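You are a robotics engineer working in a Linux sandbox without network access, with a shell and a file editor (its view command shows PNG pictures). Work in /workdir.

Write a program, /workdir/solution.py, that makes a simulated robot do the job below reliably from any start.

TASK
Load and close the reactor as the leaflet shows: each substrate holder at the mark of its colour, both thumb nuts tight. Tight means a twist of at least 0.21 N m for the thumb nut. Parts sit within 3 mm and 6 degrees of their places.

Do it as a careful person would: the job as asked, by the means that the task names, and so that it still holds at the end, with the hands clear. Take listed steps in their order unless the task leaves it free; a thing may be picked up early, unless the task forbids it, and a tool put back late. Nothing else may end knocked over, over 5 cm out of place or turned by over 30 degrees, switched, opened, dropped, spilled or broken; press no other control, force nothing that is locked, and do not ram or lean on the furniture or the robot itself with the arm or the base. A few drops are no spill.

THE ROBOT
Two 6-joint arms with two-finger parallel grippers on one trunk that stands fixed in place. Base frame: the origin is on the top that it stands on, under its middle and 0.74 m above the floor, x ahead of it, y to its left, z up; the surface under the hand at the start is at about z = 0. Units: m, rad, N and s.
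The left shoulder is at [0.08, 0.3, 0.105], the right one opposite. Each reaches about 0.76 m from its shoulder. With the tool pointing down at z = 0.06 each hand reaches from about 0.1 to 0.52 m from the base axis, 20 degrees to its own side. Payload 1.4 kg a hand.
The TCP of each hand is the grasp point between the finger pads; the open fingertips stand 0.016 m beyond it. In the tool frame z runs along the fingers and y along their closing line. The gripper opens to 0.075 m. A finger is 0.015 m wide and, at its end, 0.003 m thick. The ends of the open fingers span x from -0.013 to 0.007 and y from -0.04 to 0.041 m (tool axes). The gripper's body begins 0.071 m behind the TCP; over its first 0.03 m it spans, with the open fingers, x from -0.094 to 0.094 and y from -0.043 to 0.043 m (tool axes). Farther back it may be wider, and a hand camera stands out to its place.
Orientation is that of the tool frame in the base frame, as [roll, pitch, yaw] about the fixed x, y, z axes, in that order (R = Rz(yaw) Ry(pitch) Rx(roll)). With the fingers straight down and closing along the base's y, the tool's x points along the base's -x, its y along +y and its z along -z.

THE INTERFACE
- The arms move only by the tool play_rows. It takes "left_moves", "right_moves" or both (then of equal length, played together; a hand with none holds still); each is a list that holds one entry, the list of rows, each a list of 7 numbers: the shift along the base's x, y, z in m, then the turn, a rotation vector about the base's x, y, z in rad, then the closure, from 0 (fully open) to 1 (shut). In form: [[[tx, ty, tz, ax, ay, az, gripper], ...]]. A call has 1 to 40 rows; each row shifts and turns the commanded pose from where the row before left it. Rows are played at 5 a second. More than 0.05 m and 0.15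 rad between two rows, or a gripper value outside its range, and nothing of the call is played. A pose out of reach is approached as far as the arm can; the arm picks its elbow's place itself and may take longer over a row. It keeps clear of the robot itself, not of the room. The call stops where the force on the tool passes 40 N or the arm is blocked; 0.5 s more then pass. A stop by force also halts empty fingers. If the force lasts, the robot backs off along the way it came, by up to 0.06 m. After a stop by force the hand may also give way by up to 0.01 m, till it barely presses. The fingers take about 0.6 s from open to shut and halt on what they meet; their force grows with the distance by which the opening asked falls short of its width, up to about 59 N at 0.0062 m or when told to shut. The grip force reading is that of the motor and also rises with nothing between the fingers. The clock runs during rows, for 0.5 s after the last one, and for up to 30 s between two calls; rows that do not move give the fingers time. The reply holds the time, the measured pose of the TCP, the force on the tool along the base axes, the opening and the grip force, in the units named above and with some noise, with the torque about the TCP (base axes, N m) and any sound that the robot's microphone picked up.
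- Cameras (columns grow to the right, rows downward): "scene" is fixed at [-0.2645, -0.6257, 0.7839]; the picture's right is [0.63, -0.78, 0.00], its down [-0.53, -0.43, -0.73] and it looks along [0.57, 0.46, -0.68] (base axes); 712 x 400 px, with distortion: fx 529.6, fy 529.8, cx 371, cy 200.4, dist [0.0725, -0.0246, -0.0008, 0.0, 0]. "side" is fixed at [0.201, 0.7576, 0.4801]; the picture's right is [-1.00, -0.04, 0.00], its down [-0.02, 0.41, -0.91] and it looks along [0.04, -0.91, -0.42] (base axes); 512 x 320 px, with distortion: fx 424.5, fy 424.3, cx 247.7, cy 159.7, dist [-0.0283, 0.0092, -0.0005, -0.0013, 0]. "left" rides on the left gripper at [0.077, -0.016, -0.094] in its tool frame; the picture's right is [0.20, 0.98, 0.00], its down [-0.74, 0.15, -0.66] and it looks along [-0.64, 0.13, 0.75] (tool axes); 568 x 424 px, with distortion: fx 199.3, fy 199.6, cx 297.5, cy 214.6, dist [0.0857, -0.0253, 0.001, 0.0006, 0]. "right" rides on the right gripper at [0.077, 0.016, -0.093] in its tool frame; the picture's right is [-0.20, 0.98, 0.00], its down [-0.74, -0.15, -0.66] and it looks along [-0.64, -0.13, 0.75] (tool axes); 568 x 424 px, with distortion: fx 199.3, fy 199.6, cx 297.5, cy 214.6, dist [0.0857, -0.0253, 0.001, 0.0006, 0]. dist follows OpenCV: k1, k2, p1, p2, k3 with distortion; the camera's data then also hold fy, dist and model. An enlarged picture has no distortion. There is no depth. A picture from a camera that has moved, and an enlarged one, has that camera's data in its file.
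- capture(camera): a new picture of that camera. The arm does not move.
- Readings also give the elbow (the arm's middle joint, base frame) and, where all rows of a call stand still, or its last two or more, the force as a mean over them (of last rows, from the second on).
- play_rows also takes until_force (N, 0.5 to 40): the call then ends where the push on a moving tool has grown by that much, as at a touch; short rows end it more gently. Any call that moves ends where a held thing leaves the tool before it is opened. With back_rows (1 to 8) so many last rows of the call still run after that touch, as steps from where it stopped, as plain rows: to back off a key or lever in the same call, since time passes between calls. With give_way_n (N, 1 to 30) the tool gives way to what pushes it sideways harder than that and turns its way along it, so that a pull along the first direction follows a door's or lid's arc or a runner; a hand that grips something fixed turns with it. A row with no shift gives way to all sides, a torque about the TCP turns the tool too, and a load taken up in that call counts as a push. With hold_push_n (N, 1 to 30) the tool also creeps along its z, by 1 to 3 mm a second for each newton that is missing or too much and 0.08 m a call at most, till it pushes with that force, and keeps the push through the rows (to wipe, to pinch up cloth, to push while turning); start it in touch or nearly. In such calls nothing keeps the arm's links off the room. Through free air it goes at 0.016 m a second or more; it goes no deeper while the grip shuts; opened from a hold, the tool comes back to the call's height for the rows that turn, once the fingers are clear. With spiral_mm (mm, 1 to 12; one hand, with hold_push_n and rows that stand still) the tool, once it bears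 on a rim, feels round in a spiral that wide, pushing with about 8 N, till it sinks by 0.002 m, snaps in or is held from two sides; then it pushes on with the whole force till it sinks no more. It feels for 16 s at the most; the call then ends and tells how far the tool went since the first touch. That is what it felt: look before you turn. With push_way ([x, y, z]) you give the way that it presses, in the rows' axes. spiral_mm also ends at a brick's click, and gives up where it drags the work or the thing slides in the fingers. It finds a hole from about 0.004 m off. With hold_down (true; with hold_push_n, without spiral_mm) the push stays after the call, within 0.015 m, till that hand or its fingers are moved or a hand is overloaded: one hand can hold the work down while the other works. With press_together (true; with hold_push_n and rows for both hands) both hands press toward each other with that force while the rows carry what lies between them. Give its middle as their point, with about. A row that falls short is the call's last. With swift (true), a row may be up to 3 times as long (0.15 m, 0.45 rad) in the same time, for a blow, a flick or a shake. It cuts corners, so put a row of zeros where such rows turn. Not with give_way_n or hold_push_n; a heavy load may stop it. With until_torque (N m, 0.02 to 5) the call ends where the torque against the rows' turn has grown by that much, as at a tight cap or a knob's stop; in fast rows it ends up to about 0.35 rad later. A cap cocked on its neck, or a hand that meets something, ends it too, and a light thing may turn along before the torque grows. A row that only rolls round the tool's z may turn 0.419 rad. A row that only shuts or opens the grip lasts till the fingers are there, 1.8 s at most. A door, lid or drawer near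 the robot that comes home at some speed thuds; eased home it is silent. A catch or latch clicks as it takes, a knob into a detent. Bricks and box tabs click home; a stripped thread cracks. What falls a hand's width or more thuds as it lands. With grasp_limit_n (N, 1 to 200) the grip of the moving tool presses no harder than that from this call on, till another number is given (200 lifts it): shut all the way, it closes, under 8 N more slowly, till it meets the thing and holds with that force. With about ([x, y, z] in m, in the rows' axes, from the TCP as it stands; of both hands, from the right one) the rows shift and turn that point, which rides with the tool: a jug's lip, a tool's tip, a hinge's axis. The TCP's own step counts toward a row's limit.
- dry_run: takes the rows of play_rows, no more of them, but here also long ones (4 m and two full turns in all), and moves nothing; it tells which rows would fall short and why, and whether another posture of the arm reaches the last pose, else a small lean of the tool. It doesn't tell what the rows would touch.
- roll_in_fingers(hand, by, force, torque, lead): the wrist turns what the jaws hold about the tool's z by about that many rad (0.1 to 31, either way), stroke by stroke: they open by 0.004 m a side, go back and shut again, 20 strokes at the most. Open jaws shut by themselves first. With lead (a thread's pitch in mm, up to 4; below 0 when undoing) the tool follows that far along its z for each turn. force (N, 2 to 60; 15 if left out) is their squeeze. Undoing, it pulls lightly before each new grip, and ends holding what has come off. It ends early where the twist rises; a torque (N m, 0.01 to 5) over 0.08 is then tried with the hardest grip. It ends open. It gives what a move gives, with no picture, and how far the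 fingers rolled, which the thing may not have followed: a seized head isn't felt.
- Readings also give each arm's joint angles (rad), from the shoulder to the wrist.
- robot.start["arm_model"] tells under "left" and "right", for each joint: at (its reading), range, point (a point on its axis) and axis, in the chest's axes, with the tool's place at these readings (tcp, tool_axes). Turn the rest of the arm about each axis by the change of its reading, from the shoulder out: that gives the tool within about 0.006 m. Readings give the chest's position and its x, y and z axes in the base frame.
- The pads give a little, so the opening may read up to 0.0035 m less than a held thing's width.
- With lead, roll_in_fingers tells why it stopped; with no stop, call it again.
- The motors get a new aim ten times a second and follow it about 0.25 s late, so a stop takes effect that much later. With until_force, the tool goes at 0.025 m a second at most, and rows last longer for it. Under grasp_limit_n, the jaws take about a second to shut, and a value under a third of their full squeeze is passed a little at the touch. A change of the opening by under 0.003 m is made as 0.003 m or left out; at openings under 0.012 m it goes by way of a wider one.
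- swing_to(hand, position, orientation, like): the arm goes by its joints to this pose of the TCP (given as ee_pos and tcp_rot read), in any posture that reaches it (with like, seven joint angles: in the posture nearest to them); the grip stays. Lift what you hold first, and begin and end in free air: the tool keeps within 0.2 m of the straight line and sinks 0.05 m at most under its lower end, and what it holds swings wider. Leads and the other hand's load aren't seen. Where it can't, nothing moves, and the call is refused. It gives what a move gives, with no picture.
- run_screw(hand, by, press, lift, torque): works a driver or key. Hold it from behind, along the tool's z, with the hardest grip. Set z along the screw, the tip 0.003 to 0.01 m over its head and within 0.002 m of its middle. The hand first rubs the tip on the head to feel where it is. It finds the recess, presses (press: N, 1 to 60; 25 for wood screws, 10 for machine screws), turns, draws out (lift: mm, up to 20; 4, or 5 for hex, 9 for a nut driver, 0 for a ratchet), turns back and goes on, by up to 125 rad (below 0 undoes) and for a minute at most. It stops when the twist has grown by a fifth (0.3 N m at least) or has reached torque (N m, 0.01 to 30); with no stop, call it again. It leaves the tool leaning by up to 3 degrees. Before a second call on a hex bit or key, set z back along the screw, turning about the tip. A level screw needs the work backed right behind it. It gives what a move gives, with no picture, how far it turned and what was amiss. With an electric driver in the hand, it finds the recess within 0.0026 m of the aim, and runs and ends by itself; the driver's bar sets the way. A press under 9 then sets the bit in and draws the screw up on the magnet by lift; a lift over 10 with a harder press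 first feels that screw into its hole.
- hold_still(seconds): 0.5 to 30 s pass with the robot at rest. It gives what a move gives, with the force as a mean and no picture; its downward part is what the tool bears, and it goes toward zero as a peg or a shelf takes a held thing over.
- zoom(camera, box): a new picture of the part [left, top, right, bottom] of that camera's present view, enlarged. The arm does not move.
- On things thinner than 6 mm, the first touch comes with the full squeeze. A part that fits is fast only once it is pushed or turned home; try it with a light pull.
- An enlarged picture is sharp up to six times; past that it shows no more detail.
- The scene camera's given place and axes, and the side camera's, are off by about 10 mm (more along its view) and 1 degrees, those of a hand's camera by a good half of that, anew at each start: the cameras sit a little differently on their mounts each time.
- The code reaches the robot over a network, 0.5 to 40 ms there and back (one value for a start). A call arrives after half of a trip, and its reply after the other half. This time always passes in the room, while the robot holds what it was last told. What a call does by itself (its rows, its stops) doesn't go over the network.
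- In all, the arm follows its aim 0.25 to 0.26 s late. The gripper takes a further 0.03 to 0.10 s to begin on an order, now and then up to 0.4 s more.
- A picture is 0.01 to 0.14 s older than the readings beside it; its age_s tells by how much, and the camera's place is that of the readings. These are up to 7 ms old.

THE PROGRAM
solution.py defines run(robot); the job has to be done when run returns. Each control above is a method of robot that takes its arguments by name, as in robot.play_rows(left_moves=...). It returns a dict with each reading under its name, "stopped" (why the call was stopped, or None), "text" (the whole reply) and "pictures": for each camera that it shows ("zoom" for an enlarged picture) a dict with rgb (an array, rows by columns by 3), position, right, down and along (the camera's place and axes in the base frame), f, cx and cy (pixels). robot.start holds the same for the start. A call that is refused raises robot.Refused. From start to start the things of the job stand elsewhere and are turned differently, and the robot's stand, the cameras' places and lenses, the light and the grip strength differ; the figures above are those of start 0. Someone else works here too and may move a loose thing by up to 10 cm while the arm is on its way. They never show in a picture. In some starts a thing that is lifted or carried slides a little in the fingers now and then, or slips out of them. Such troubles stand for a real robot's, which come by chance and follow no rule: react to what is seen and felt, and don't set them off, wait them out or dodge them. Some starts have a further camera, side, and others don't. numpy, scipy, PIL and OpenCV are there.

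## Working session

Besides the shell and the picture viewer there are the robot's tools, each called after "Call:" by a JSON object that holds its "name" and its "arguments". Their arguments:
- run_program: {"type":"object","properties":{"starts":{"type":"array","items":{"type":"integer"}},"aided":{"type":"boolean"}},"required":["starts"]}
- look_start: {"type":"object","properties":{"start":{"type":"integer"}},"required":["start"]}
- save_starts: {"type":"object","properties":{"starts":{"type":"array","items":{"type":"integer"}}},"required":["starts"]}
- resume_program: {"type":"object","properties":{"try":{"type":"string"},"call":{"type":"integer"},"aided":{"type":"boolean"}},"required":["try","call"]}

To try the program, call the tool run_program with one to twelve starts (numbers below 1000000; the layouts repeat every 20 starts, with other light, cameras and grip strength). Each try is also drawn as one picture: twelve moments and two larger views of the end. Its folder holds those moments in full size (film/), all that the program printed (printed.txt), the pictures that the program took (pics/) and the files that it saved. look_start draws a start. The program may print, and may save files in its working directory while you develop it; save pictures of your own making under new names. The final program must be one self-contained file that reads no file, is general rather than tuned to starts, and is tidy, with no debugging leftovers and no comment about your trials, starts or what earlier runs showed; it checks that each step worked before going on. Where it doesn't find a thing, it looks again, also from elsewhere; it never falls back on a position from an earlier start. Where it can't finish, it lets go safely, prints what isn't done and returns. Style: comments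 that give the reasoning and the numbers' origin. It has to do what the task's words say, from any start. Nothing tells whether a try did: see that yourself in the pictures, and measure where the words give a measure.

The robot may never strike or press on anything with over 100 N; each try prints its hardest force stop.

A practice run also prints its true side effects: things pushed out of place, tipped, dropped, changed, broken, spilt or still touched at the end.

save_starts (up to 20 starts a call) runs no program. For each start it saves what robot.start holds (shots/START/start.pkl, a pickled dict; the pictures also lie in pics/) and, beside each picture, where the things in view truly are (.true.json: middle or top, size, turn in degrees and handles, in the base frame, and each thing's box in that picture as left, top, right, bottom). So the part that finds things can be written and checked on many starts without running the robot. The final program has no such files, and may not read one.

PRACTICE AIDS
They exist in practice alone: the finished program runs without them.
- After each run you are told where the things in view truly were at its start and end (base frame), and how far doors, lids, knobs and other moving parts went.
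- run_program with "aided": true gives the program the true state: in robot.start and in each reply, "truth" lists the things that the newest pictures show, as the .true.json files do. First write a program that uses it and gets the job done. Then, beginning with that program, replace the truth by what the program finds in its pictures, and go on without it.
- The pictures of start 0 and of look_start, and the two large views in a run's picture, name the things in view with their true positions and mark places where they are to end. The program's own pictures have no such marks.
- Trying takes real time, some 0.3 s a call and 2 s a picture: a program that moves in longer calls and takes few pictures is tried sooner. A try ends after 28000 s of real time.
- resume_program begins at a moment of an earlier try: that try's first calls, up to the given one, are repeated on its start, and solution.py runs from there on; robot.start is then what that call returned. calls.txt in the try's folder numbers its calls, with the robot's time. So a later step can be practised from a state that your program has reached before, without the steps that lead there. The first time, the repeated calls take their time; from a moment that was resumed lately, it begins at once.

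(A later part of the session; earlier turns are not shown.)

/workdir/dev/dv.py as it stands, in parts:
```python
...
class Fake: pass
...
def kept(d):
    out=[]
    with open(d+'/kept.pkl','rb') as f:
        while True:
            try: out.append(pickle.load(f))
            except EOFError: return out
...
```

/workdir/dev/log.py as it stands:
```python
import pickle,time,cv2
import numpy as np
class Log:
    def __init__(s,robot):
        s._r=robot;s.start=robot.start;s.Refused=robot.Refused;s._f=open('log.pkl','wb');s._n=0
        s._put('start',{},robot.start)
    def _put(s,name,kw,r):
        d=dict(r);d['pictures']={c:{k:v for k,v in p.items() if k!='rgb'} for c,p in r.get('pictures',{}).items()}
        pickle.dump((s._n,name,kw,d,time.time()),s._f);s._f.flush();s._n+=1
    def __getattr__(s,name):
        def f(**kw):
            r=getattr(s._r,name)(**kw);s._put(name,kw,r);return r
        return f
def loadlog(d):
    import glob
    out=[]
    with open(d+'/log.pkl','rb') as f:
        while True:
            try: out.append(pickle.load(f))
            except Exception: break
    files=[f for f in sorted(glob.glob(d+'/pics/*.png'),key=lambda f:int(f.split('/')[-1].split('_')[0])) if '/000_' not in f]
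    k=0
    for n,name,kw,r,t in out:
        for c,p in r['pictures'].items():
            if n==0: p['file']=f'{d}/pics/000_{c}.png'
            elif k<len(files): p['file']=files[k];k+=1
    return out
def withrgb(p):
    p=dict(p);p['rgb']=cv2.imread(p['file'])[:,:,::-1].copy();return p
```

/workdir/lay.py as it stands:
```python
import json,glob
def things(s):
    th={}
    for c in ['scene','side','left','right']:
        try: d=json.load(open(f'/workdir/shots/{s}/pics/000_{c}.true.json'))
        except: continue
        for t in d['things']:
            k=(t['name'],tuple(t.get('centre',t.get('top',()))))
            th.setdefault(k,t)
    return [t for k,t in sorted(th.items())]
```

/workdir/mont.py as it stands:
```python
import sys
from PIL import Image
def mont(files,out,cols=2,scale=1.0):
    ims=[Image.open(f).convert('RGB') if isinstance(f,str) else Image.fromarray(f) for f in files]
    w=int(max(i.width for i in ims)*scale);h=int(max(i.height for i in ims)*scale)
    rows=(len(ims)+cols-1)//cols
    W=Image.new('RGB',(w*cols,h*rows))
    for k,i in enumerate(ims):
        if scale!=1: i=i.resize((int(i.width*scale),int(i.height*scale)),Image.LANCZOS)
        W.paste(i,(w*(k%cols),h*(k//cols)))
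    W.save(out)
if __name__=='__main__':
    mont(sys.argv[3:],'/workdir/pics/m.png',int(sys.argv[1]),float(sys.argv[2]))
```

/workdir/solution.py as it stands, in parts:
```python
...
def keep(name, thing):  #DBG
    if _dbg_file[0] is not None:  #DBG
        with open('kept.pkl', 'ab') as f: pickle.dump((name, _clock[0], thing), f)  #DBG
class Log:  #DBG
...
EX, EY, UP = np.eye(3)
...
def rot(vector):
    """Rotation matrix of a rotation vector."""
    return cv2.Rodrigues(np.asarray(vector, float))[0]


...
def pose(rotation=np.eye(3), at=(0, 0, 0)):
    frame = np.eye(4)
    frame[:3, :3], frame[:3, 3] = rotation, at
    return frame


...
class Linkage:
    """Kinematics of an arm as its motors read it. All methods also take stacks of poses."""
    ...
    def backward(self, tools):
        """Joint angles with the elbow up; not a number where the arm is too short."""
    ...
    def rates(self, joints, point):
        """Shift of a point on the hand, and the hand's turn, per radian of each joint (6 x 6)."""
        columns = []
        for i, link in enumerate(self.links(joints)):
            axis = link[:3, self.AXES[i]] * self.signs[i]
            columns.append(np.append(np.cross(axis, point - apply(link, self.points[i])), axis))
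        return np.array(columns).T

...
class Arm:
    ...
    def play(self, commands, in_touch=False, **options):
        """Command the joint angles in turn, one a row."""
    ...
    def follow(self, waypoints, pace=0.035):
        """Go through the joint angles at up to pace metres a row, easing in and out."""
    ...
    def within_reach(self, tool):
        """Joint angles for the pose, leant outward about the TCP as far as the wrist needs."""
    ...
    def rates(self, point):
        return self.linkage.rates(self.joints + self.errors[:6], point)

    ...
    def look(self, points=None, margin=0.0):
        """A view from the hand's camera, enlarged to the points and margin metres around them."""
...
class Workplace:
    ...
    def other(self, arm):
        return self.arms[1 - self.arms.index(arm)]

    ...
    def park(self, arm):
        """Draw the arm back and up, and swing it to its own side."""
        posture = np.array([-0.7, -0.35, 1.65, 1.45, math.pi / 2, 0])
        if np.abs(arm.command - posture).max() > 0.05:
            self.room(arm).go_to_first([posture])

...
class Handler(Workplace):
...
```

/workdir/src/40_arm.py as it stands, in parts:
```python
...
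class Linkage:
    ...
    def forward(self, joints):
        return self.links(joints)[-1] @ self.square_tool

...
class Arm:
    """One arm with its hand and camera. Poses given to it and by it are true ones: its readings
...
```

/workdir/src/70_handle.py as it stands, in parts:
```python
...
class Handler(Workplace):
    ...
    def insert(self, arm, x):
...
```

```bash
cd /workdir && cat src/70_handle.py dev/x_truth.py dev/x_a.py dev/x_c.py dev/resume.py build.sh
```

```text
# ---------------------------------------------------------------------------------------------
# Picking up and putting down
# ---------------------------------------------------------------------------------------------

ROOM_TO_PICK = 16 * MM  # by how much the fingers stand wider than the part
ROOM_TO_LET_GO = 7 * MM


def grasp(kind, lean):
    """The tool's pose in a part's frame, leant about the fingers' closing line. The part's axis
    runs through the middle of the pads' stretch that touches it."""
    tool = pose(rot(EY * (math.pi + lean))) @ pose(at=(-0.5 * MM, 0, max(kind.bite / 2, 5 * MM) - FINGERTIP))
    _, back, front, _, _ = FINGER[-1]
    lowest = apply(tool, [(back * MM, 0, FINGERTIP), (front * MM, 0, FINGERTIP)])[:, 2].min()
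    return shifted(tool, UP * (kind.half - kind.bite - lowest))


def best_hold(room, tools, opening, stroke):
    """The cost and pose of the best of the tool poses; it has to be able to rise by stroke."""
    arm, lift = room.arm, pose(at=UP * stroke)
    joints = arm.joints_for(tools)
    spare = np.minimum(arm.linkage.spare(joints), arm.linkage.spare(arm.joints_for(lift @ tools)))
    good = spare > 0.06
    good[good] = room.arm_gap(joints[good], with_fingers=False) > 4 * MM
    skin = hand_shape(opening).skin
    good[good] = room.gap(spread(tools[good], skin), horizon=2 * MM) > 0.8 * MM
    if not good.any():
        return math.inf, None
    # Raised a little, the fingertips are clear of what the part stands on, and the gap that is
    # left is the one to its neighbours.
    gap = room.gap(spread(tools[good], skin) + 10 * MM * UP, horizon=12 * MM)
    wide = room.arm_gap(joints[good], with_fingers=False)
    cost = (5 * MM / gap) ** 3 + (6 * MM / wide) ** 2 + (0.06 / spare[good]) ** 2
    cost[gap < 2.5 * MM] = math.inf
    return cost.min(), tools[good][cost.argmin()]


def around(frame, kind):
    """The frames that a part could as well have."""
    return frame @ turns_about(2, np.zeros(3), kind.turns)


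class Handler(Workplace):
    def seat(self, kind, x, block=None):
        """A part's frame when it is home, x along the block."""
        return (block or self.block).frame @ pose(at=(x, 0, kind.seat + kind.half))

    def plan(self, arm, part, goals, stroke):
        """The best way to take the part to one of the goal frames: cost, tool pose to pick at, goal."""
        room, kind, best = self.room(arm, [part]), part.kind, (math.inf, None, None)
        for lean in sorted(np.arange(-70, 71, 5) * DEG, key=abs):
            cost = (lean / (20 * DEG)) ** 2
            if cost > best[0]:
                break
            hold = grasp(kind, lean)
            pick_cost, tool = best_hold(room, around(part.frame, kind) @ hold, kind.width + ROOM_TO_PICK, 0.015)
            for goal in goals:
                if cost + pick_cost < best[0]:
                    put_cost, _ = best_hold(room, around(goal, kind) @ hold, kind.width + ROOM_TO_LET_GO, stroke)
                    best = min(best, (cost + pick_cost + put_cost, tool, goal), key=lambda way: way[0])
        dbg('plan', arm.name, part.name, best[0], None if best[1] is None else (angle_between(best[1][:3, 2], -part.axis) / DEG, arm.joints_for(best[1])))  #DBG
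        return best

    def over(self, room, tool, least):
        """Joint angles above the pose, high enough to travel from."""
        for height in np.arange(least, 0.2, 0.01):
            joints = room.arm.within_reach(shifted(tool, UP * height))
            if room.arm_gap(joints) > 0.012:
                break
        return joints

    def rise(self, arm, least=0.03):
        arm.glide(arm.tool_at(self.over(self.room(arm), arm.tool, least)), 8 * MM)

    def pick(self, arm, part, tool):
        kind = part.kind
        self.park(self.other(arm))
        room = self.room(arm)
        arm.closure = 1 - (kind.width + ROOM_TO_PICK) / FULL_OPENING
        room.go_to_first([self.over(room, tool, 0.04)])
        view, before = arm.look(part.corners, 0.02), part.frame
        others = [view.hand] + self.bodies([part])
        fit([view], [part], {part: leeway([8 * MM, 8 * MM, 1 * MM], 0.03)}, COARSE_TO_FINE[2:], others)
        dbg('pick', part.name, support(view, part, others), step_between(before, part.frame) * 1e3)  #DBG
        tool = part.frame @ inverse(before) @ tool
        arm.settle(shifted(tool, UP * (kind.bite + 5 * MM)), 2.5 * MM)
        view, before = arm.look(part.corners, 0.02), part.frame
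        others = [view.hand] + self.bodies([part])
        fit([view], [part], {part: leeway(3 * MM, 0.01)}, COARSE_TO_FINE[4:], others)
        dbg('pick', part.name, support(view, part, others), step_between(before, part.frame) * 1e3)  #DBG
        tool = shifted(tool, part.at - before[:3, 3])
        arm.settle(tool, 1.5 * MM)
        arm.set_fingers(0)
        arm.held, arm.grip = part, inverse(arm.tool) @ part.frame
        dbg('gripped', arm.opening, arm.grip[:3, 3] * 1e3, arm.grip[:3, 2] * 1e3)  #DBG
        arm.grip[1, 3] = 0
        self.rise(arm)

    def sight(self, arm):
        """See how the part sits in the fingers, and where the block is as seen from here."""
        part, block = arm.held, self.block_from_here
        part.frame = arm.tool @ arm.grip
        wide = arm.look(block.corners, 0.01)
        close = arm.look(np.vstack([part.corners, part.corners - 0.02 * UP]), 0.012)
        part.frame = arm.tool @ arm.grip
        others = [close.hand] + self.bodies([self.block])
        loose = leeway([3 * MM, 1 * MM, 2 * MM], [0.02, 0.1, 0.02], arm.tool[:3, :3])
        held = refit([close], part, loose, 3 * MM, others, good=0.75)
        seen = refit([wide, close], block, leeway([4 * MM, 4 * MM, 2 * MM], [0.01, 0.01, 0.02]), 3 * MM, others + [part], good=0.8)
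        arm.grip = inverse(arm.tool) @ part.frame
        dbg('sight', held, arm.grip[:3, 3] * 1e3, (arm.grip[:2, 2] * 1e3).round(), 'block', seen, step_between(self.block.frame, block.frame) * 1e3)  #DBG
        return block

    def bring(self, arm, x):
        """Bring the held part to just over its place. Returns the tool's pose with the part home."""
        kind, room = arm.held.kind, self.room(arm)
        depth = kind.entry - kind.seat
        _, tool = best_hold(room, around(self.seat(kind, x), kind) @ inverse(arm.grip),
                            kind.width + ROOM_TO_LET_GO, depth + 4 * MM)
        if tool is None:
            raise Trouble(f'the {arm.held.name} cannot be put in as it is held')
        room.go_to_first([self.over(room, tool, depth + 0.02)])
        arm.glide(shifted(tool, UP * (depth + 10 * MM)))
        self.block_from_here = Body(BLOCK, self.block.frame)
        return tool

    def misalignment(self, arm, x):
        """The middle of the held part's underside, and the step that would take it to where it
        begins to enter."""
        part, block = arm.held, self.sight(arm)
        foot = part.at - part.kind.half * part.axis
        if part.kind is BAR:
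            turn = min((step_between(part.frame, frame)[3:] for frame in around(block.frame, BAR)), key=norm)
        else:
            turn = rotvec(turn_onto(part.axis, block.axis))
        miss = np.append(apply(block.frame, (x, 0, part.kind.entry)) - foot, turn)
        dbg(' miss', miss * 1e3, [(t['centre'], t['tilt']) for t in self.robot.truth or [] if 'centre' in t and norm(t['centre'] - part.at) < 0.02])  #DBG
        return foot, miss

    def enter(self, arm, x):
        """Line the held part up 3 mm over its place, and dip it in."""
        for _ in range(25):
            foot, miss = self.misalignment(arm, x)
            height = -miss[2]
            if height < -1.8 * MM and norm(miss[:2]) < 2 * MM:
                return
            landing = miss - height * arm.dip_way(foot)
            if norm(landing[:2]) < 0.5 * MM and norm(landing[3:5]) < 0.03 and height < 5.5 * MM:
                dbg('DIP')  #DBG
                arm.dip(foot, max(height, 0) + 4 * MM)
            elif height < 0.8 * MM:
                dbg('LIFT')  #DBG
                arm.dip(foot, height - 3 * MM)
            elif height > 5.5 * MM or norm(landing[:2]) > 4 * MM or norm(landing[3:5]) > 0.03:
                arm.shift(foot, miss - 3 * MM * arm.dip_way(foot))
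            else:
                dbg('NUDGE')  #DBG
                arm.nudge(foot, landing)
        raise Trouble(f'the {arm.held.name} does not go in')

    def insert(self, arm, x):
        kind = arm.held.kind
        self.bring(arm, x)
        self.enter(arm, x)
        lefts = [1, 1]
        for _ in range(8):
            foot, miss = self.misalignment(arm, x)
            lefts.append(kind.entry - kind.seat - miss[2])
            if lefts[-1] < 1.5 * MM or lefts[-3] - lefts[-1] < 1.5 * MM:
                break
            miss[2] = -min(lefts[-1], 10 * MM)
            arm.shift(foot, miss, pace=4 * MM, in_touch=True)
        self.let_go(arm)

    def let_go(self, arm):
        part = arm.held
        part.frame = arm.tool @ arm.grip
        arm.set_fingers(part.kind.width + ROOM_TO_LET_GO)
        arm.held = None
        self.rise(arm)


NAMES={'white liner':LINER,'liner lid':LID,'clamp bar':BAR,'disc spring pack':SPRING,'thumb nut':NUT}
def start_aided(robot):
    w=Handler(robot);seen={}
    def note():
        for t in robot.truth or []:
            if 'centre' in t: seen[(t['name'],tuple(np.round(t['centre'],2)))]=t
    note()
    for a in w.arms: a.follow([np.array([-0.25, -0.35, 1.65, 1.45, math.pi / 2, 0])])
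    w.calibrate()
    keep('calib',([a.errors for a in w.arms],[a.mount for a in w.arms],w.block.frame,w.colours))
    for x,y in ((.3,.08),(.42,.12),(.42,.32),(.28,.3),(.28,-.28),(.42,-.25),(.42,-.48),(.28,-.5)):
        w.overview(np.array([x,y,0.02]));keep('overview',(x,y));note()
    T=list(seen.values());tb=[t for t in T if t['name']=='reactor block'][0]
    fr=lambda t:pose(rot(UP*t['yaw']*DEG),t['centre'])
    tf=shifted(fr(tb),-UP*0.058)
    if (tf[:3,0]@w.block.frame[:3,0])<0: tf=tf@pose(rot(UP*math.pi))
    G=w.block.frame@inverse(tf);dbg('gauge',step_between(np.eye(4),G)*1e3)
    w.heaps=np.clip(1.9*(GRID[...,0]-0.48),0,0.3)*(GRID[...,1]<-0.05)
    for t in T:
        n=t['name']
        if n in NAMES: w.parts.append(Part(NAMES[n],G@fr(t)))
        elif 'holder' in n: w.parts.append(Part(HOLDER,G@fr(t),n.split()[0]))
        elif 'board' in n: w.boards.append(Body(Shape(5).box(t['size'][0]*500,t['size'][1]*500,0,8),G@shifted(fr(t),-UP*t['centre'][2])))
    return w
def snapshot(w):
    keep('state',dict(arms=[{k:getattr(a,k) for k in('errors','mount','command','joints','closure','opening','grip','bias','trim')}|{'held':w.parts.index(a.held) if a.held else None} for a in w.arms],block=w.block.frame,colours=w.colours,heaps=w.heaps,
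        boards=[(b.shape.corners.max(0),b.frame) for b in w.boards],parts=[(p.kind.name,p.frame,p.colour) for p in w.parts]))
def move(w,part,x,insert=True):
    k=part.kind
    ways=[(*w.plan(a,part,[w.seat(k,x)],k.entry-k.seat+4*MM),a) for a in w.arms]
    c,tool,_,a=min(ways,key=lambda v:v[0])
    if tool is None: dbg('NO WAY');return
    w.pick(a,part,tool)
    if insert: w.insert(a,x)
    snapshot(w);return a

def restore(robot):
    import base64,zlib
    st,S=pickle.loads(zlib.decompress(base64.b64decode(STATE)))
    for p in st['pictures'].values(): p['rgb']=np.zeros((424,568,3),np.uint8)
    robot.start=st;w=Handler(robot)
    K={k.name:k for k in (LINER,HOLDER,LID,BAR,SPRING,NUT)}
    w.block=Body(BLOCK,S['block']);w.colours=S['colours'];w.heaps=S['heaps']
    w.boards=[Body(Shape(5).box(c[0]*1e3,c[1]*1e3,0,8),f) for c,f in S['boards']]
    w.parts=[Part(K[k],f,c) for k,f,c in S['parts']]
    for a,d in zip(w.arms,S['arms']):
        a.__dict__.update(d);a.held=None if d['held'] is None else w.parts[d['held']]
    return w
def run(robot):
    import traceback
    robot=Log(robot)
    try:
        if 'STATE' in globals(): w=restore(robot)
        else: w=start_aided(robot);snapshot(w)
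        main(w)
    except Exception as e:
        dbg(traceback.format_exc());print('EXC',repr(e)[:200])
def main(w):
    for p,x in zip([p for p in w.parts if p.kind is LINER],BORES[:2]): move(w,p,x)
    for c,x in zip(w.colours,BORES[:1]): move(w,[p for p in w.parts if p.colour==c][0],x)
    for p,x in zip([p for p in w.parts if p.kind is LID],BORES[:1]): move(w,p,x)
def raw(a,name,**kw):
    t0=a.tool;c0=a.command;r=getattr(a.robot,name)(**kw);a.take_readings(r)
    dbg('RAW',name,{k:v for k,v in kw.items() if 'moves' not in k},'moved',step_between(t0,a.tool)*1e3,'F',a.force,a.torque);return r
def main(w):
    p=[p for p in w.parts if p.kind is LINER][0];x=BORES[0]
    a=move(w,p,x,False);w.bring(a,x);g0=None
    for k,(off,push) in enumerate((((0,0),5),((2,0),5),((0,-3),5),((-2.5,1.5),3),((0,1.5),8))):
        for i in range(4):
            foot,miss=w.misalignment(a,x);miss[:3]+=np.array([*off,5])*MM
            if norm(miss[:2])<1.0*MM and abs(miss[2])<3*MM: break
            if i<3: a.shift(foot,miss)
        if k==0: snapshot(w)
        raw(a,'play_rows',left_moves=[[[0,0,0,0,0,0,a.closure]]*10],hold_push_n=push,spiral_mm=4,push_way=[0,0,-1])
        a.command=a.joints
        foot,miss=w.misalignment(a,x)
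        raw(a,'hold_still',seconds=1)
        if k==4: break
        a.glide(shifted(a.tool,UP*(miss[2]+15*MM)),in_touch=True)
        a.glide(shifted(a.tool,UP*(5*MM)))
    w.let_go(a)
import sys;sys.path.insert(0,'/workdir/dev')
from dv import *
import base64,zlib,re
d=sys.argv[1];S=[(n,x) for name,n,x in kept(d) if name=='state'];print('states at',[n for n,x in S])
n,x=S[int(sys.argv[2])];s=int(d.rstrip('/').split('start')[-1])
st=loadlog(d)[0][3]
if 'arm_model' not in st or 'left' not in st['pictures']:
    st=pickle.loads(zlib.decompress(base64.b64decode(re.search(r"STATE=b'(.*)'",open(d+'/solution.py').read())[1])))[0]
open('/workdir/dev/x_state.py','w').write('STATE='+repr(base64.b64encode(zlib.compress(pickle.dumps((st,x)))))+'\n');print('call',n)
#!/bin/bash
# ./build.sh final | ./build.sh [extra files appended after src]
cd /workdir
if [ "$1" = final ]; then cat src/*.py | grep -v '#DBG$' > solution.py; else cat src/*.py "$@" > solution.py; fi
python -m py_compile solution.py && wc -l solution.py
```

```bash
cd /workdir
tail -5 runs/013_start12/printed.txt; ls runs/013_start12; sed -n 1,106p dev/dv.py | cut -c1-220; cat dev/plot.py
cat > dev/x_fr.py <<'E'
def run(robot):
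    robot=Log(robot);w=Handler(robot)
    for a in w.arms: a.follow([np.array([-0.25, -0.35, 1.65, 1.45, math.pi / 2, 0])])
    rng=np.random.default_rng(1)
    def go(a,cmds,tag):
        q0=a.joints;a.play(np.array(cmds),True);keep(tag,(a.name,a.command,a.joints,a.force,a.torque,q0))
    for a in w.arms:
        w.park(w.other(a));s=-1 if a.name=='left' else 1
        for i,(r,roll) in enumerate(((.25,0),(.32,1.4),(.39,0),(.46,-1.4),(.52,0))):
            b=s*0.9
            tool=pose(rot(UP*(b+roll))@rot(EX*math.pi)@rot(UP*math.pi),a.linkage.points[0]*[1,1,0]+[r*math.cos(b),r*math.sin(b),0.17])
            q=a.within_reach(tool);q[3]=min(q[3],1.45)
            a.follow([q]);a.look(np.array([a.tool[:3,3]]),0.001)
            for k in range(2):
                for sg in (1,-1):
                    go(a,[q+sg*x for x in (-.03,-.06,-.06,-.045,-.03,-.015,0,0,0,0)],'ramp%d'%sg)
            if i in (2,):
                R=a.rates(a.tool[:3,3]);up=np.where(R[2]>0.02,1,-1)
                for tag,mask,amp,n in (('T1',[1,0,1,1,1,1],.04,4),('T2',[0,0,0,1,1,0],.04,4),('T3',[0,0,0,1,1,0],.04,8)):
                    for k in range(8):
                        g=q.copy();g[3:5]+=rng.uniform(-.01,.01,2)
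                        back=amp*up*mask;e=np.eye(6)[1]*up[1]*.06
                        go(a,[g+e/2,g+e+back,g+e+back]+[g+e+back*x for x in np.linspace(1,0,n+1)[1:]]+[g+e],tag+'h')
                        go(a,[g+back*.2+e*x for x in (.5,.33,.17,0,0)],tag)
        a.follow([np.array([-0.25, -0.35, 1.65, 1.45, math.pi / 2, 0])])
E
./build.sh dev/x_fr.py
python - <<'E'
import pickle,numpy as np
exec(open('/workdir/solution.py').read())
st=pickle.load(open('/workdir/shots/0/start.pkl','rb'))
L=Linkage(st,'left');np.set_printoptions(precision=4,suppress=True);print(L.points,L.signs,L.square_tool,L.range,L.bones)
for r,roll in ((.25,0),(.32,1.4),(.39,0)):
    b=-.9;tool=pose(rot(UP*(b+roll))@rot(EX*math.pi)@rot(UP*math.pi),L.points[0]*[1,1,0]+[r*math.cos(b),r*math.sin(b),0.17]);print(L.backward(tool))
E
```

```text
calls.txt
dbg.txt
film
film.png
kept.pkl
log.pkl
pics
printed.txt
solution.py
import sys,glob,pickle,time
sys.path.insert(0,'/workdir/dev');sys.path.insert(0,'/workdir')
for _f in sorted(glob.glob('/workdir/src/*.py')): exec(compile(open(_f).read(),_f,'exec'))
from log import loadlog,withrgb
from mont import mont
from lay import things
np.set_printoptions(precision=2,suppress=True,linewidth=200)
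def camframe(p):
    U,_,V=np.linalg.svd(np.array([p['right'],p['down'],p['along']]).T);return pose(U@V,p['position'])
def draw(view,bodies,others=(),up=1):
    im=cv2.resize(view.rgb,None,fx=up,fy=up,interpolation=cv2.INTER_CUBIC)
    for b in bodies:
        P,_,w=b.edges_in(view,list(bodies)+list(others))
        for u,ww in zip(view.project(apply(b.frame,P)),w):
            u=(u+.5)*up-.5
            cv2.circle(im,(int(round(u[0]*16)),int(round(u[1]*16))),12,(255,0,0) if ww==1 else (255,255,0),-1,cv2.LINE_AA,4)
    return im
def show(ims,cols=3,scale=1): mont(ims,'/workdir/pics/m.png',cols,scale)
def zooms(d):
    L=loadlog(d);last=L[0][3];out=[]
    for n,name,kw,r,t in L:
        if 'left_ee_pos' in r: last=r
        if name=='zoom': out.append((kw['camera'],r['pictures']['zoom'],last,n))
    return L,out
def shape_ba(mk,p,groups,reach=0.001,iters=4,prior=2.0):
    """groups: list of (views, body, others); each group has a free pose. Returns params."""
    p=np.array(p,float);p0=p.copy()
    for it in range(iters):
        S=mk(p);D=[]
        for k in range(len(p)):
            for e in(1e-4,-1e-4):
                q=p.copy();q[k]+=e;E=mk(q).edges
                if len(E)==len(S.edges): D.append((E[:,:3]-S.edges[:,:3])/e);break
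        D=np.array(D);key={tuple(e[:6]):i for i,e in enumerate(S.edges)}
        H=np.diag(np.ones(len(p))/np.array(prior)**2);g=H@(p0-p);rs=[]
        for views,b,oth in groups:
            b.shape=S;fit(views,[b],{b:leeway(.01,.1)},[reach*1.5,reach],oth)
            Hs=np.zeros((len(p)+6,)*2);gs=np.zeros(len(p)+6);Hs[-6:,-6:]=leeway(.01,.1)
            for v in views:
                P,T,w=b.edges_in(v,oth)
                if len(P)<6: continue
                idx=[key[tuple(np.r_[a,c])] for a,c in zip(P,T)]
                W=apply(b.frame,P);u,n,rate=v.edge_normals(W,T@b.frame[:3,:3].T)
                wd=max(1.5,reach*v.pixels_per_metre(b.at));o,d=v.nearest_edges(u,n,wd)
                Jm=np.c_[np.einsum('kni,ni->nk',D[:,idx],rate@b.frame[:3,:3]),rate,np.cross(W-b.at,rate)]
                tr=w*d/(1+(o/wd/.5)**2)**2;Hs+=Jm.T@(Jm*tr[:,None]);gs+=Jm.T@(o*tr);rs+=list(np.abs(o[d>.3]))
            n=len(p);X=Hs[:n,n:]@np.linalg.inv(Hs[n:,n:]);H+=Hs[:n,:n]-X@Hs[n:,:n];g+=gs[:n]-X@gs[n:]
        p=p+np.linalg.solve(H,g)
    print(p,'+-',np.sqrt(np.diag(np.linalg.inv(H))),'med px',np.median(rs));return p
def ba2(mk,p,prior,groups,reaches,lee=leeway(.01,.015)):
    """groups: [frame,[(view,arg)...]] ; frame is refined in place (group[0])"""
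    p=np.array(p,float);p0=p.copy();F0=[g[0] for g in groups];n=len(p);prior=np.ones(n)*prior
    for it,reach in enumerate(reaches):
        N=n+6*len(groups);H=np.zeros((N,N));g=np.zeros(N);H[:n,:n]=np.diag(prior**-2.)*(1e6 if it<2 else 1);g[:n]=H[:n,:n]@(p0-p);cache={};rs=[]
        for gi,G in enumerate(groups):
            sl=slice(n+6*gi,n+6*gi+6);le=G[2] if len(G)>2 else lee;H[sl,sl]=le;g[sl]=le@step_between(G[0],F0[gi])
            for v,arg in G[1]:
                if arg not in cache:
                    S=mk(p,arg);D=[]
                    for k in range(n):
                        for e in(1e-4,-1e-4):
                            q=p.copy();q[k]+=e;E=mk(q,arg).edges
                            if len(E)==len(S.edges): D.append((E[:,:3]-S.edges[:,:3])/e);break
                        else: D.append(S.edges[:,:3]*0)
                    cache[arg]=S,np.array(D),{tuple(e[:6]):i for i,e in enumerate(S.edges)}
                S,D,key=cache[arg];b=Body(S,G[0]);P,T,w=b.edges_in(v)
                if len(P)<6: continue
                idx=[key[tuple(np.r_[a,c])] for a,c in zip(P,T)]
                W=apply(b.frame,P);u,nn,rate=v.edge_normals(W,T@b.frame[:3,:3].T)
                wd=max(1.5,reach*v.pixels_per_metre(b.at));o,d=v.nearest_edges(u,nn,wd)
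                Jm=np.zeros((len(P),N));Jm[:,:n]=np.einsum('kni,ni->nk',D[:,idx],rate@b.frame[:3,:3]);Jm[:,sl]=np.c_[rate,np.cross(W-b.at,rate)]
                tr=w*d/(1+(o/wd/.7)**2)**2/max(1.5,wd/3)**2;H+=Jm.T@(Jm*tr[:,None]);g+=Jm.T@(o*tr);rs+=list(np.abs(o[d>.3]))
        x=np.linalg.solve(H,g);p=p+x[:n]
        for gi,G in enumerate(groups): G[0]=moved(G[0],x[n+6*gi:n+6*gi+6])
    print(p,'\n+-',np.sqrt(np.diag(np.linalg.inv(H))[:n]),'med px',np.median(rs),[step_between(a,G[0])*1e3 for a,G in zip(F0,groups)][:4]);return p
class Fake: pass
def replay(d):
    """per call: commanded joints of each row"""
    L=loadlog(d);rb=Fake();rb.start=L[0][3];arms={h:Arm(rb,h) for h in('left','right')};cmd={h:a.read_tool for h,a in arms.items()};out={}
    for n,name,kw,r,t in L:
        for h,a in arms.items():
            if name=='play_rows' and h+'_moves' in kw:
                Q=[]
                for row in kw[h+'_moves'][0]: cmd[h]=moved(cmd[h],np.array(row[:6]));Q.append(a.linkage.backward(cmd[h]))
                out[n]=(a,np.array(Q),r)
    return L,arms,out
def kept(d):
    out=[]
    with open(d+'/kept.pkl','rb') as f:
        while True:
            try: out.append(pickle.load(f))
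            except EOFError: return out
def views_of(d):
    """{call number: View} with the frames that the program gave them"""
    L=loadlog(d);out={}
    for name,n,x in kept(d):
        if name=='view':
            v=View(withrgb(L[n][3]['pictures']['zoom']),x[1]);v.hand=Body(hand_shape(max(x[3],0)),x[2]);v.name=x[0];out[n]=v
    return out
def one_view(d,n,L=None,K=None):
    L=L or loadlog(d)
    for name,m,x in K or kept(d):
        if name=='view' and m==n:
            v=View(withrgb(L[n][3]['pictures']['zoom']),x[1]);v.hand=Body(hand_shape(max(x[3],0)),x[2]);v.name=x[0];return v
def overviews(d):
    L=loadlog(d);K=kept(d);return [one_view(d,n,L,K) for name,n,x in K if name=='overview']
import numpy as np,cv2
COL=[(200,0,0),(0,0,220),(0,150,0),(200,120,0),(150,0,150),(0,150,150)]
def plot(series,title='',w=500,h=330,lines=True):
    im=np.full((h,w,3),255,np.uint8);X=np.concatenate([s[0] for s in series]);Y=np.concatenate([s[1] for s in series])
    x0,x1,y0,y1=X.min(),X.max(),Y.min(),Y.max()
    f=lambda x,y:np.c_[40+(np.array(x)-x0)/(x1-x0+1e-9)*(w-50),h-22-(np.array(y)-y0)/(y1-y0+1e-9)*(h-40)].round().astype(int)
    def ticks(a,b):
        s=10**np.floor(np.log10((b-a)/3+1e-9));s*=min([k for k in(1,2,5,10) if (b-a)/(s*k)<9]);return np.arange(np.ceil(a/s),b/s+1e-9)*s
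    for t in ticks(x0,x1): p=f([t,t],[y0,y1]);cv2.line(im,tuple(p[0]),tuple(p[1]),(220,)*3);cv2.putText(im,f'{t:g}',(p[0][0]-10,h-5),0,.4,(0,0,0))
    for t in ticks(y0,y1): p=f([x0,x1],[t,t]);cv2.line(im,tuple(p[0]),tuple(p[1]),(220,)*3);cv2.putText(im,f'{t:g}',(2,p[0][1]+4),0,.4,(0,0,0))
    for s,c in zip(series,COL*3):
        p=f(*s)
        if lines: cv2.polylines(im,[p.astype(np.int32)],False,c,1,cv2.LINE_AA)
        for q in p: cv2.circle(im,tuple(q),2,c,-1)
    cv2.putText(im,title,(50,13),0,.45,(0,0,0));return im
1314 solution.py
[[0.0598 0.3    0.0643]
 [0.0798 0.3    0.1052]
 [0.0798 0.3    0.3692]
 [0.3248 0.2999 0.4293]
 [0.3643 0.3    0.3552]
 [0.3248 0.2999 0.32  ]] [-1.  1.  1.  1.  1.  1.] [[-1.      0.0001 -0.      0.2808]
 [ 0.0001  1.      0.      0.3   ]
 [ 0.      0.     -1.      0.1889]
 [ 0.      0.      0.      1.    ]] [[-2.5831  3.0194]
 [-1.5359  2.0595]
 [ 0.0349  3.0543]
 [-1.5359  1.5359]
 [ 0.0349  3.1067]
 [-2.0595  2.0595]] [ 0.0409+0.02j   0.264 +0.j     0.06  +0.245j -0.0741-0.j   ]
[0.9    0.096  1.5464 1.4991 1.5708 0.0001]
[0.7684 0.2403 1.3764 1.5248 1.5708 1.2685]
[0.9    0.8505 0.4144 1.8766 1.5708 0.0001]
```

Call:
{"name": "run_program", "arguments": {"starts": [0,4,12], "aided": true}}

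```text
start 0: the program crashed; ended at 157 s after 77 calls; force stops 0; side effects: none; picture: runs/014_start0/film.png
truly, at the start (base frame, m): reactor block middle [0.291, -0.193, 0.058], turned 179.0 degrees; white liner middle [0.416, 0.227, 0.034], turned 11.0 degrees; blue substrate holder middle [0.24, 0.14, 0.038], turned -96.0 degrees; liner lid middle [0.298, 0.206, 0.021], turned -179.0 degrees; white liner middle [0.389, 0.124, 0.034], turned -96.0 degrees; orange substrate holder middle [0.232, 0.068, 0.038], turned -96.0 degrees; liner lid middle [0.315, 0.132, 0.021], turned -96.0 degrees; white liner middle [0.381, 0.051, 0.034], turned -96.0 degrees; green substrate holder middle [0.248, 0.213, 0.038], turned -96.0 degrees; liner lid middle [0.306, 0.06, 0.021], turned -96.0 degrees; clamp bar middle [0.353, -0.397, 0.024], turned -82.0 degrees; disc spring pack middle [0.218, -0.315, 0.014], turned -123.0 degrees; disc spring pack middle [0.3, -0.407, 0.014], turned -101.0 degrees; thumb nut middle [0.232, -0.491, 0.017], turned -163.0 degrees; thumb nut middle [0.3, -0.505, 0.017], turned -16.0 degrees; clamp board middle [0.304, -0.404, 0.01], turned -82.0 degrees
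truly, at the end (base frame, m): reactor block middle [0.291, -0.193, 0.058], turned 179.0 degrees; white liner middle [0.416, 0.227, 0.034], turned 11.0 degrees; blue substrate holder middle [0.24, 0.14, 0.038], turned -96.0 degrees; liner lid middle [0.298, 0.206, 0.021], turned -179.0 degrees; white liner middle [0.389, 0.124, 0.034], turned -96.0 degrees; orange substrate holder middle [0.232, 0.068, 0.038], turned -96.0 degrees; liner lid middle [0.315, 0.132, 0.021], turned -96.0 degrees; white liner middle [0.381, 0.051, 0.034], turned -96.0 degrees; green substrate holder middle [0.248, 0.213, 0.038], turned -96.0 degrees; liner lid middle [0.306, 0.06, 0.021], turned -96.0 degrees; clamp bar middle [0.353, -0.397, 0.024], turned -82.0 degrees; disc spring pack middle [0.218, -0.315, 0.014], turned -123.0 degrees; disc spring pack middle [0.3, -0.407, 0.014], turned -101.0 degrees; thumb nut middle [0.232, -0.491, 0.017], turned -163.0 degrees; thumb nut middle [0.3, -0.505, 0.017], turned -16.0 degrees; clamp board middle [0.304, -0.404, 0.01], turned -82.0 degrees
Traceback (most recent call last):
  File "solution.py", line 1305, in run
    go(a,[q+sg*x for x in (-.03,-.06,-.06,-.045,-.03,-.015,0,0,0,0)],'ramp%d'%sg)
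    ~~^^^^^^^^^^^^^^^^^^^^^^^^^^^^^^^^^^^^^^^^^^^^^^^^^^^^^^^^^^^^^^^^^^^^^^^^^^^
  File "solution.py", line 1295, in go
    q0=a.joints;a.play(np.array(cmds),True);keep(tag,(a.name,a.command,a.joints,a.force,a.torque,q0))
                ~~~~~~^^^^^^^^^^^^^^^^^^^^^
  File "solution.py", line 669, in play
    raise Trouble(f'the {self.name} arm cannot reach there')
<run_path>.Trouble: the left arm cannot reach there

start 4: the program crashed; ended at 157 s after 77 calls; force stops 0; side effects: none; picture: runs/014_start4/film.png
truly, at the start (base frame, m): reactor block middle [0.273, -0.151, 0.058], turned -6.0 degrees; white liner middle [0.391, 0.216, 0.034], turned -93.0 degrees; blue substrate holder middle [0.243, 0.134, 0.038], turned 14.0 degrees; liner lid middle [0.316, 0.22, 0.021], turned -93.0 degrees; white liner middle [0.41, 0.133, 0.034], turned 177.0 degrees; orange substrate holder middle [0.251, 0.082, 0.038], turned -111.0 degrees; liner lid middle [0.312, 0.147, 0.021], turned -93.0 degrees; white liner middle [0.383, 0.071, 0.034], turned -93.0 degrees; green substrate holder middle [0.241, 0.224, 0.038], turned -93.0 degrees; liner lid middle [0.309, 0.074, 0.021], turned -93.0 degrees; clamp bar middle [0.336, -0.426, 0.024], turned -90.0 degrees; disc spring pack middle [0.259, -0.304, 0.014], turned 28.0 degrees; disc spring pack middle [0.223, -0.453, 0.014], turned -80.0 degrees; thumb nut middle [0.408, -0.401, 0.009], turned -74.0 degrees; thumb nut middle [0.282, -0.514, 0.017], turned -143.0 degrees; liner board middle [0.312, 0.147, 0.004], turned -93.0 degrees
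truly, at the end (base frame, m): reactor block middle [0.273, -0.151, 0.058], turned -6.0 degrees; white liner middle [0.391, 0.216, 0.034], turned -93.0 degrees; blue substrate holder middle [0.243, 0.134, 0.038], turned 14.0 degrees; liner lid middle [0.316, 0.22, 0.021], turned -93.0 degrees; white liner middle [0.41, 0.133, 0.034], turned 177.0 degrees; orange substrate holder middle [0.251, 0.082, 0.038], turned -111.0 degrees; liner lid middle [0.312, 0.147, 0.021], turned -93.0 degrees; white liner middle [0.383, 0.071, 0.034], turned -93.0 degrees; liner lid middle [0.309, 0.074, 0.021], turned -93.0 degrees; clamp bar middle [0.336, -0.426, 0.024], turned -90.0 degrees; disc spring pack middle [0.259, -0.304, 0.014], turned 28.0 degrees; disc spring pack middle [0.223, -0.453, 0.014], turned -80.0 degrees; thumb nut middle [0.408, -0.401, 0.009], turned -74.0 degrees; thumb nut middle [0.282, -0.514, 0.017], turned -143.0 degrees; clamp board middle [0.286, -0.426, 0.01], turned -90.0 degrees; liner board middle [0.312, 0.147, 0.004], turned -93.0 degrees
Traceback (most recent call last):
  File "solution.py", line 1305, in run
    go(a,[q+sg*x for x in (-.03,-.06,-.06,-.045,-.03,-.015,0,0,0,0)],'ramp%d'%sg)
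    ~~^^^^^^^^^^^^^^^^^^^^^^^^^^^^^^^^^^^^^^^^^^^^^^^^^^^^^^^^^^^^^^^^^^^^^^^^^^^
  File "solution.py", line 1295, in go
    q0=a.joints;a.play(np.array(cmds),True);keep(tag,(a.name,a.command,a.joints,a.force,a.torque,q0))
                ~~~~~~^^^^^^^^^^^^^^^^^^^^^
  File "solution.py", line 669, in play
    raise Trouble(f'the {self.name} arm cannot reach there')
<run_path>.Trouble: the left arm cannot reach there

start 12: the program crashed; ended at 159 s after 77 calls; force stops 0; side effects: none; picture: runs/014_start12/film.png
truly, at the start (base frame, m): reactor block middle [0.318, -0.089, 0.058], turned -107.0 degrees; white liner middle [0.383, 0.269, 0.034], turned -88.0 degrees; blue substrate holder middle [0.252, 0.201, 0.038], turned -44.0 degrees; liner lid middle [0.308, 0.266, 0.021], turned -88.0 degrees; white liner middle [0.419, 0.206, 0.034], turned 178.0 degrees; orange substrate holder middle [0.206, 0.141, 0.038], turned -107.0 degrees; liner lid middle [0.311, 0.193, 0.021], turned -88.0 degrees; white liner middle [0.389, 0.123, 0.034], turned -88.0 degrees; green substrate holder middle [0.22, 0.281, 0.038], turned -147.0 degrees; liner lid middle [0.297, 0.12, 0.021], turned 2.0 degrees; clamp bar middle [0.367, -0.429, 0.024], turned -89.0 degrees; disc spring pack middle [0.268, -0.269, 0.006], turned 128.0 degrees; disc spring pack middle [0.244, -0.378, 0.014], turned 9.0 degrees; thumb nut middle [0.321, -0.423, 0.017], turned 6.0 degrees; thumb nut middle [0.191, -0.429, 0.009], turned -66.0 degrees; reactor leaflet middle [0.573, -0.301, 0.133], turned -89.0 degrees
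truly, at the end (base frame, m): reactor block middle [0.318, -0.089, 0.058], turned -107.0 degrees; white liner middle [0.383, 0.269, 0.034], turned -88.0 degrees; blue substrate holder middle [0.252, 0.201, 0.038], turned -44.0 degrees; liner lid middle [0.308, 0.266, 0.021], turned -88.0 degrees; white liner middle [0.419, 0.206, 0.034], turned 178.0 degrees; liner lid middle [0.311, 0.193, 0.021], turned -88.0 degrees; white liner middle [0.389, 0.123, 0.034], turned -88.0 degrees; green substrate holder middle [0.22, 0.281, 0.038], turned -147.0 degrees; liner lid middle [0.297, 0.12, 0.021], turned 2.0 degrees; clamp bar middle [0.367, -0.429, 0.024], turned -89.0 degrees; disc spring pack middle [0.268, -0.269, 0.006], turned 128.0 degrees; disc spring pack middle [0.244, -0.378, 0.014], turned 9.0 degrees; thumb nut middle [0.321, -0.423, 0.017], turned 6.0 degrees; thumb nut middle [0.191, -0.429, 0.009], turned -66.0 degrees; clamp board middle [0.317, -0.429, 0.01], turned -89.0 degrees; reactor leaflet middle [0.573, -0.301, 0.133], turned -89.0 degrees
Traceback (most recent call last):
  File "solution.py", line 1305, in run
    go(a,[q+sg*x for x in (-.03,-.06,-.06,-.045,-.03,-.015,0,0,0,0)],'ramp%d'%sg)
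    ~~^^^^^^^^^^^^^^^^^^^^^^^^^^^^^^^^^^^^^^^^^^^^^^^^^^^^^^^^^^^^^^^^^^^^^^^^^^^
  File "solution.py", line 1295, in go
    q0=a.joints;a.play(np.array(cmds),True);keep(tag,(a.name,a.command,a.joints,a.force,a.torque,q0))
                ~~~~~~^^^^^^^^^^^^^^^^^^^^^
  File "solution.py", line 669, in play
    raise Trouble(f'the {self.name} arm cannot reach there')
<run_path>.Trouble: the left arm cannot reach there
```

```bash
cd /workdir && cat > dev/c1.py <<'E'
import sys;sys.path.insert(0,'/workdir/dev')
from dv import *
np.set_printoptions(precision=1,suppress=True,linewidth=200)
for s in (0,4,12):
    d=f'runs/014_start{s}';K=kept(d);rb=Fake();rb.start=loadlog(d)[0][3];a=Arm(rb,'left')
    R=[x for n,c,x in K if n.startswith('ramp')]
    print('start',s)
    for i in range(0,len(R)-3,4):
        e=np.array([x[1]-x[2] for x in R[i:i+4]])*1e3
        print(' q',R[i][1][1:4],'drag',(e[0]+e[2]-e[1]-e[3])/4,'centre',e.mean(0),'rep',np.r_[e[0]-e[2]],e[1]-e[3])
    A=[x for n,c,x in K if n[:2] in('ra','T1','T2','T3')]
    tau=np.array([a.linkage.rates(x[2],a.linkage.forward(x[2])[:3,3]).T@np.r_[x[3],x[4]] for x in A]);e=np.array([x[1]-x[2] for x in A])
    print(' K',np.array([np.polyfit(e[:,j],-tau[:,j],1)[0] for j in range(6)]),'res mrad',np.array([np.std(np.polyval(np.polyfit(tau[:,j],e[:,j],1),tau[:,j])-e[:,j]) for j in range(6)])*1e3)
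    for t in ('T1h','T1','T2h','T2','T3h','T3'):
        X=[x for n,c,x in K if n==t][1:];e=np.array([x[1]-x[2] for x in X]);J=a.linkage.rates(X[0][2],a.linkage.forward(X[0][2])[:3,3])
        print(' ',t,'mean',e.mean(0)*1e3,'sd',e.std(0)*1e3,'tip sd',((e@J.T)[:,:3].std(0)*1e3).round(2).tolist())
E
python dev/c1.py
```

```text
start 0
 q [0.1 1.5 1.4] drag [ 5.5 12.   6.8  9.8 11.8  6.7] centre [ 3.  -7.5  5.7 -2.3  0.5  0.4] rep [ 0.4  7.7 -4.6  2.9 -0.1 -1.6] [-0.2  2.3 -3.   0.7  0.   2.8]
 q [0.2 1.4 1.4] drag [ 4.1 10.7  6.9  9.1  9.6  6.4] centre [-5.2 -2.5  2.8 -2.2 -0.4 -4.8] rep [-2.1  1.5  2.8  1.  -0.2  2. ] [-1.8 -0.8  4.  -2.9 -1.  -1.7]
 q [0.5 1.  1.4] drag [ 4.1 15.9  3.5  7.7  9.7  7. ] centre [ -0.4 -13.2  14.9  -9.5  -2.9   0.1] rep [ 0.5 -2.8 -5.3 -1.9  3.1  0.5] [ 2.7 -6.2 11.  -8.8 -2.2 -1.3]
 q [0.7 0.8 1.4] drag [ 3.8 18.1 -0.9 13.2  9.1  5.9] centre [  1.6   8.6 -23.4  16.2   0.9   2.7] rep [-0.7 -3.2  1.1 -7.1 -0.  -1.3] [ 1.   2.9 -5.1 10.4 -0.1  0.8]
 K [26.9  7.8  8.2  5.1 -2.9  4.1] res mrad [ 3.2 13.9 13.2  9.7  7.2  4.2]
  T1h mean [  6.9 -11.8   8.9   3.7  11.9   7.4] sd [1.2 2.6 4.2 2.7 1.9 1.9] tip sd [0.71, 0.46, 0.83]
  T1 mean [-0.  10.6  0.8 -1.6  2.6 -1.6] sd [1.5 2.5 3.1 2.  2.4 1.2] tip sd [0.3, 0.41, 0.84]
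  T2h mean [  2.6  -9.3 -10.6  10.6  12.1  -0. ] sd [0.7 1.4 1.8 2.8 2.  0.8] tip sd [0.33, 0.65, 0.59]
  T2 mean [ 1.7 13.4 -6.4  2.8  2.7 -1.1] sd [1.2 3.8 1.9 2.7 1.8 0.8] tip sd [0.32, 0.43, 1.5]
  T3h mean [  2.4  -2.1 -21.6  17.3   7.7   1.3] sd [1.  4.4 6.3 4.4 2.2 1.4] tip sd [0.3, 0.54, 0.63]
  T3 mean [  1.3  23.7 -21.3  10.1  -1.1   0.3] sd [1.2 3.9 5.3 2.6 2.2 1.7] tip sd [0.57, 0.5, 0.62]
start 4
 q [0.1 1.5 1.4] drag [ 4.9 14.4  7.5  9.1  8.2  7.2] centre [-6.   0.2 -2.5  0.7 -1.4 -5.6] rep [-2.7  3.1 -4.2  1.1 -2.8  2.3] [-1.   1.3 -0.8  1.4 -4.1 -3. ]
 q [0.2 1.4 1.4] drag [ 5.9 12.8  7.   9.6 11.7  5.8] centre [ 2.7 -4.2  3.4 -1.7 -2.1  2.2] rep [ -0.6   5.9 -12.8   9.4  -1.3  -0.4] [-2.9  0.2 -8.7  7.1 -2.6 -2.9]
 q [0.5 1.  1.4] drag [ 4.2 18.3  1.6 13.6  7.6  5.9] centre [-4.  -0.9  0.6 -0.6 -0.9 -4.5] rep [-3.1 -8.8 16.9 -8.1 -1.  -0.1] [ -3.7  10.4 -20.8  12.4   1.3  -3.6]
 q [0.7 0.8 1.4] drag [ 5.6 15.9 -4.4  8.4 11.2  6.8] centre [ -2.3  38.3 -66.6  26.8  -1.5  -0.4] rep [ 2.   2.4  3.  -2.2  4.7  0.7] [-2.7 -9.2 16.2 -6.4 -1.8 -2.4]
 K [28.9  1.3  2.5  9.6 -1.   3.4] res mrad [ 3.4 17.5 17.5  9.7  7.4  4.3]
  T1h mean [ 2.9 -7.8  3.   3.6 11.5  4.3] sd [0.8 3.  6.3 4.1 2.1 1.7] tip sd [0.51, 0.43, 1.45]
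  T1 mean [-3.2 19.4 -6.5 -1.5  4.1 -2.4] sd [1.  4.7 2.5 1.8 2.4 1.8] tip sd [0.48, 0.25, 1.44]
  T2h mean [ -2.   -5.7 -10.8  10.2  11.9  -4.5] sd [1.1 2.8 5.1 2.8 2.2 0.7] tip sd [0.62, 0.68, 0.61]
  T2 mean [ -3.1  21.6 -12.    3.1   4.5  -4.2] sd [1.1 4.9 5.7 2.6 2.3 1.1] tip sd [0.61, 0.52, 1.34]
  T3h mean [ -2.6   1.8 -20.2  16.8   9.1  -1.9] sd [1.2 3.9 4.2 3.1 3.  0.4] tip sd [0.71, 0.94, 0.62]
  T3 mean [ -3.2  30.4 -24.4   8.4   0.4  -2.6] sd [0.8 4.3 2.4 1.4 1.9 0.6] tip sd [0.46, 0.58, 1.12]
start 12
 q [0.1 1.5 1.4] drag [ 3.9 10.9  8.7  8.4 11.7  7.4] centre [ 1.7 -7.3  8.3 -3.5 -2.1  1.6] rep [ 4.7  2.8 -3.1  0.2  7.7  8.6] [-5.1  5.2 -2.   0.7 -4.1 -5.1]
 q [0.2 1.4 1.4] drag [ 4.6 10.2 10.2  7.5 11.1  6.7] centre [-3.4 -1.9 -3.5  1.9  0.1 -6.3] rep [-6.2 -4.3  6.  -5.5 -1.8 -6.1] [-5.3  5.3 -6.6  0.9 -2.4 -4.2]
 q [0.5 1.  1.4] drag [ 2.6 11.5 11.4  2.6 10.8  5. ] centre [  0.6 -19.1  25.6 -14.5  -5.   -1.1] rep [  0.6   7.5 -11.7   4.2   2.6   2.5] [ 1.4 -0.3  3.8 -1.5  2.9 -0.6]
 q [0.7 0.8 1.4] drag [ 4.3 17.6  1.9  9.2 12.6  6.1] centre [ -0.9   3.1 -10.2   8.2  -5.7   1.5] rep [  0.9  12.  -15.6  16.    4.7   2. ] [ -1.2   1.7 -16.3   5.7  -2.3  -2.6]
 K [ 9.7  1.5  7.9 18.8  0.3  4.2] res mrad [ 3.  15.1 13.7  8.6  7.7  4. ]
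  T1h mean [  3.9 -20.4  18.5   3.    9.3   4.9] sd [1.6 5.  9.  3.9 2.7 3.2] tip sd [0.96, 0.46, 1.47]
  T1 mean [-0.3  8.1  4.5 -2.8  3.  -0.9] sd [0.5 3.7 5.4 2.7 2.6 1.5] tip sd [0.48, 0.53, 1.23]
  T2h mean [ -0.4 -14.8   1.2   7.1   8.8  -0.8] sd [1.1 2.4 4.5 5.  2.6 0.7] tip sd [0.52, 0.59, 0.52]
  T2 mean [-0.2  9.7 -0.5  0.7  3.   0. ] sd [0.9 5.5 8.2 5.6 1.9 0.4] tip sd [0.32, 0.41, 0.66]
  T3h mean [ -0.1  -5.5 -11.5  15.4   7.   -0.8] sd [0.9 6.  6.9 4.3 1.8 1.4] tip sd [0.51, 0.99, 1.06]
  T3 mean [  0.3  18.7 -15.1   8.2   1.4   0.5] sd [1.1 6.9 8.4 5.5 1.7 1.9] tip sd [0.5, 0.79, 0.9]
```

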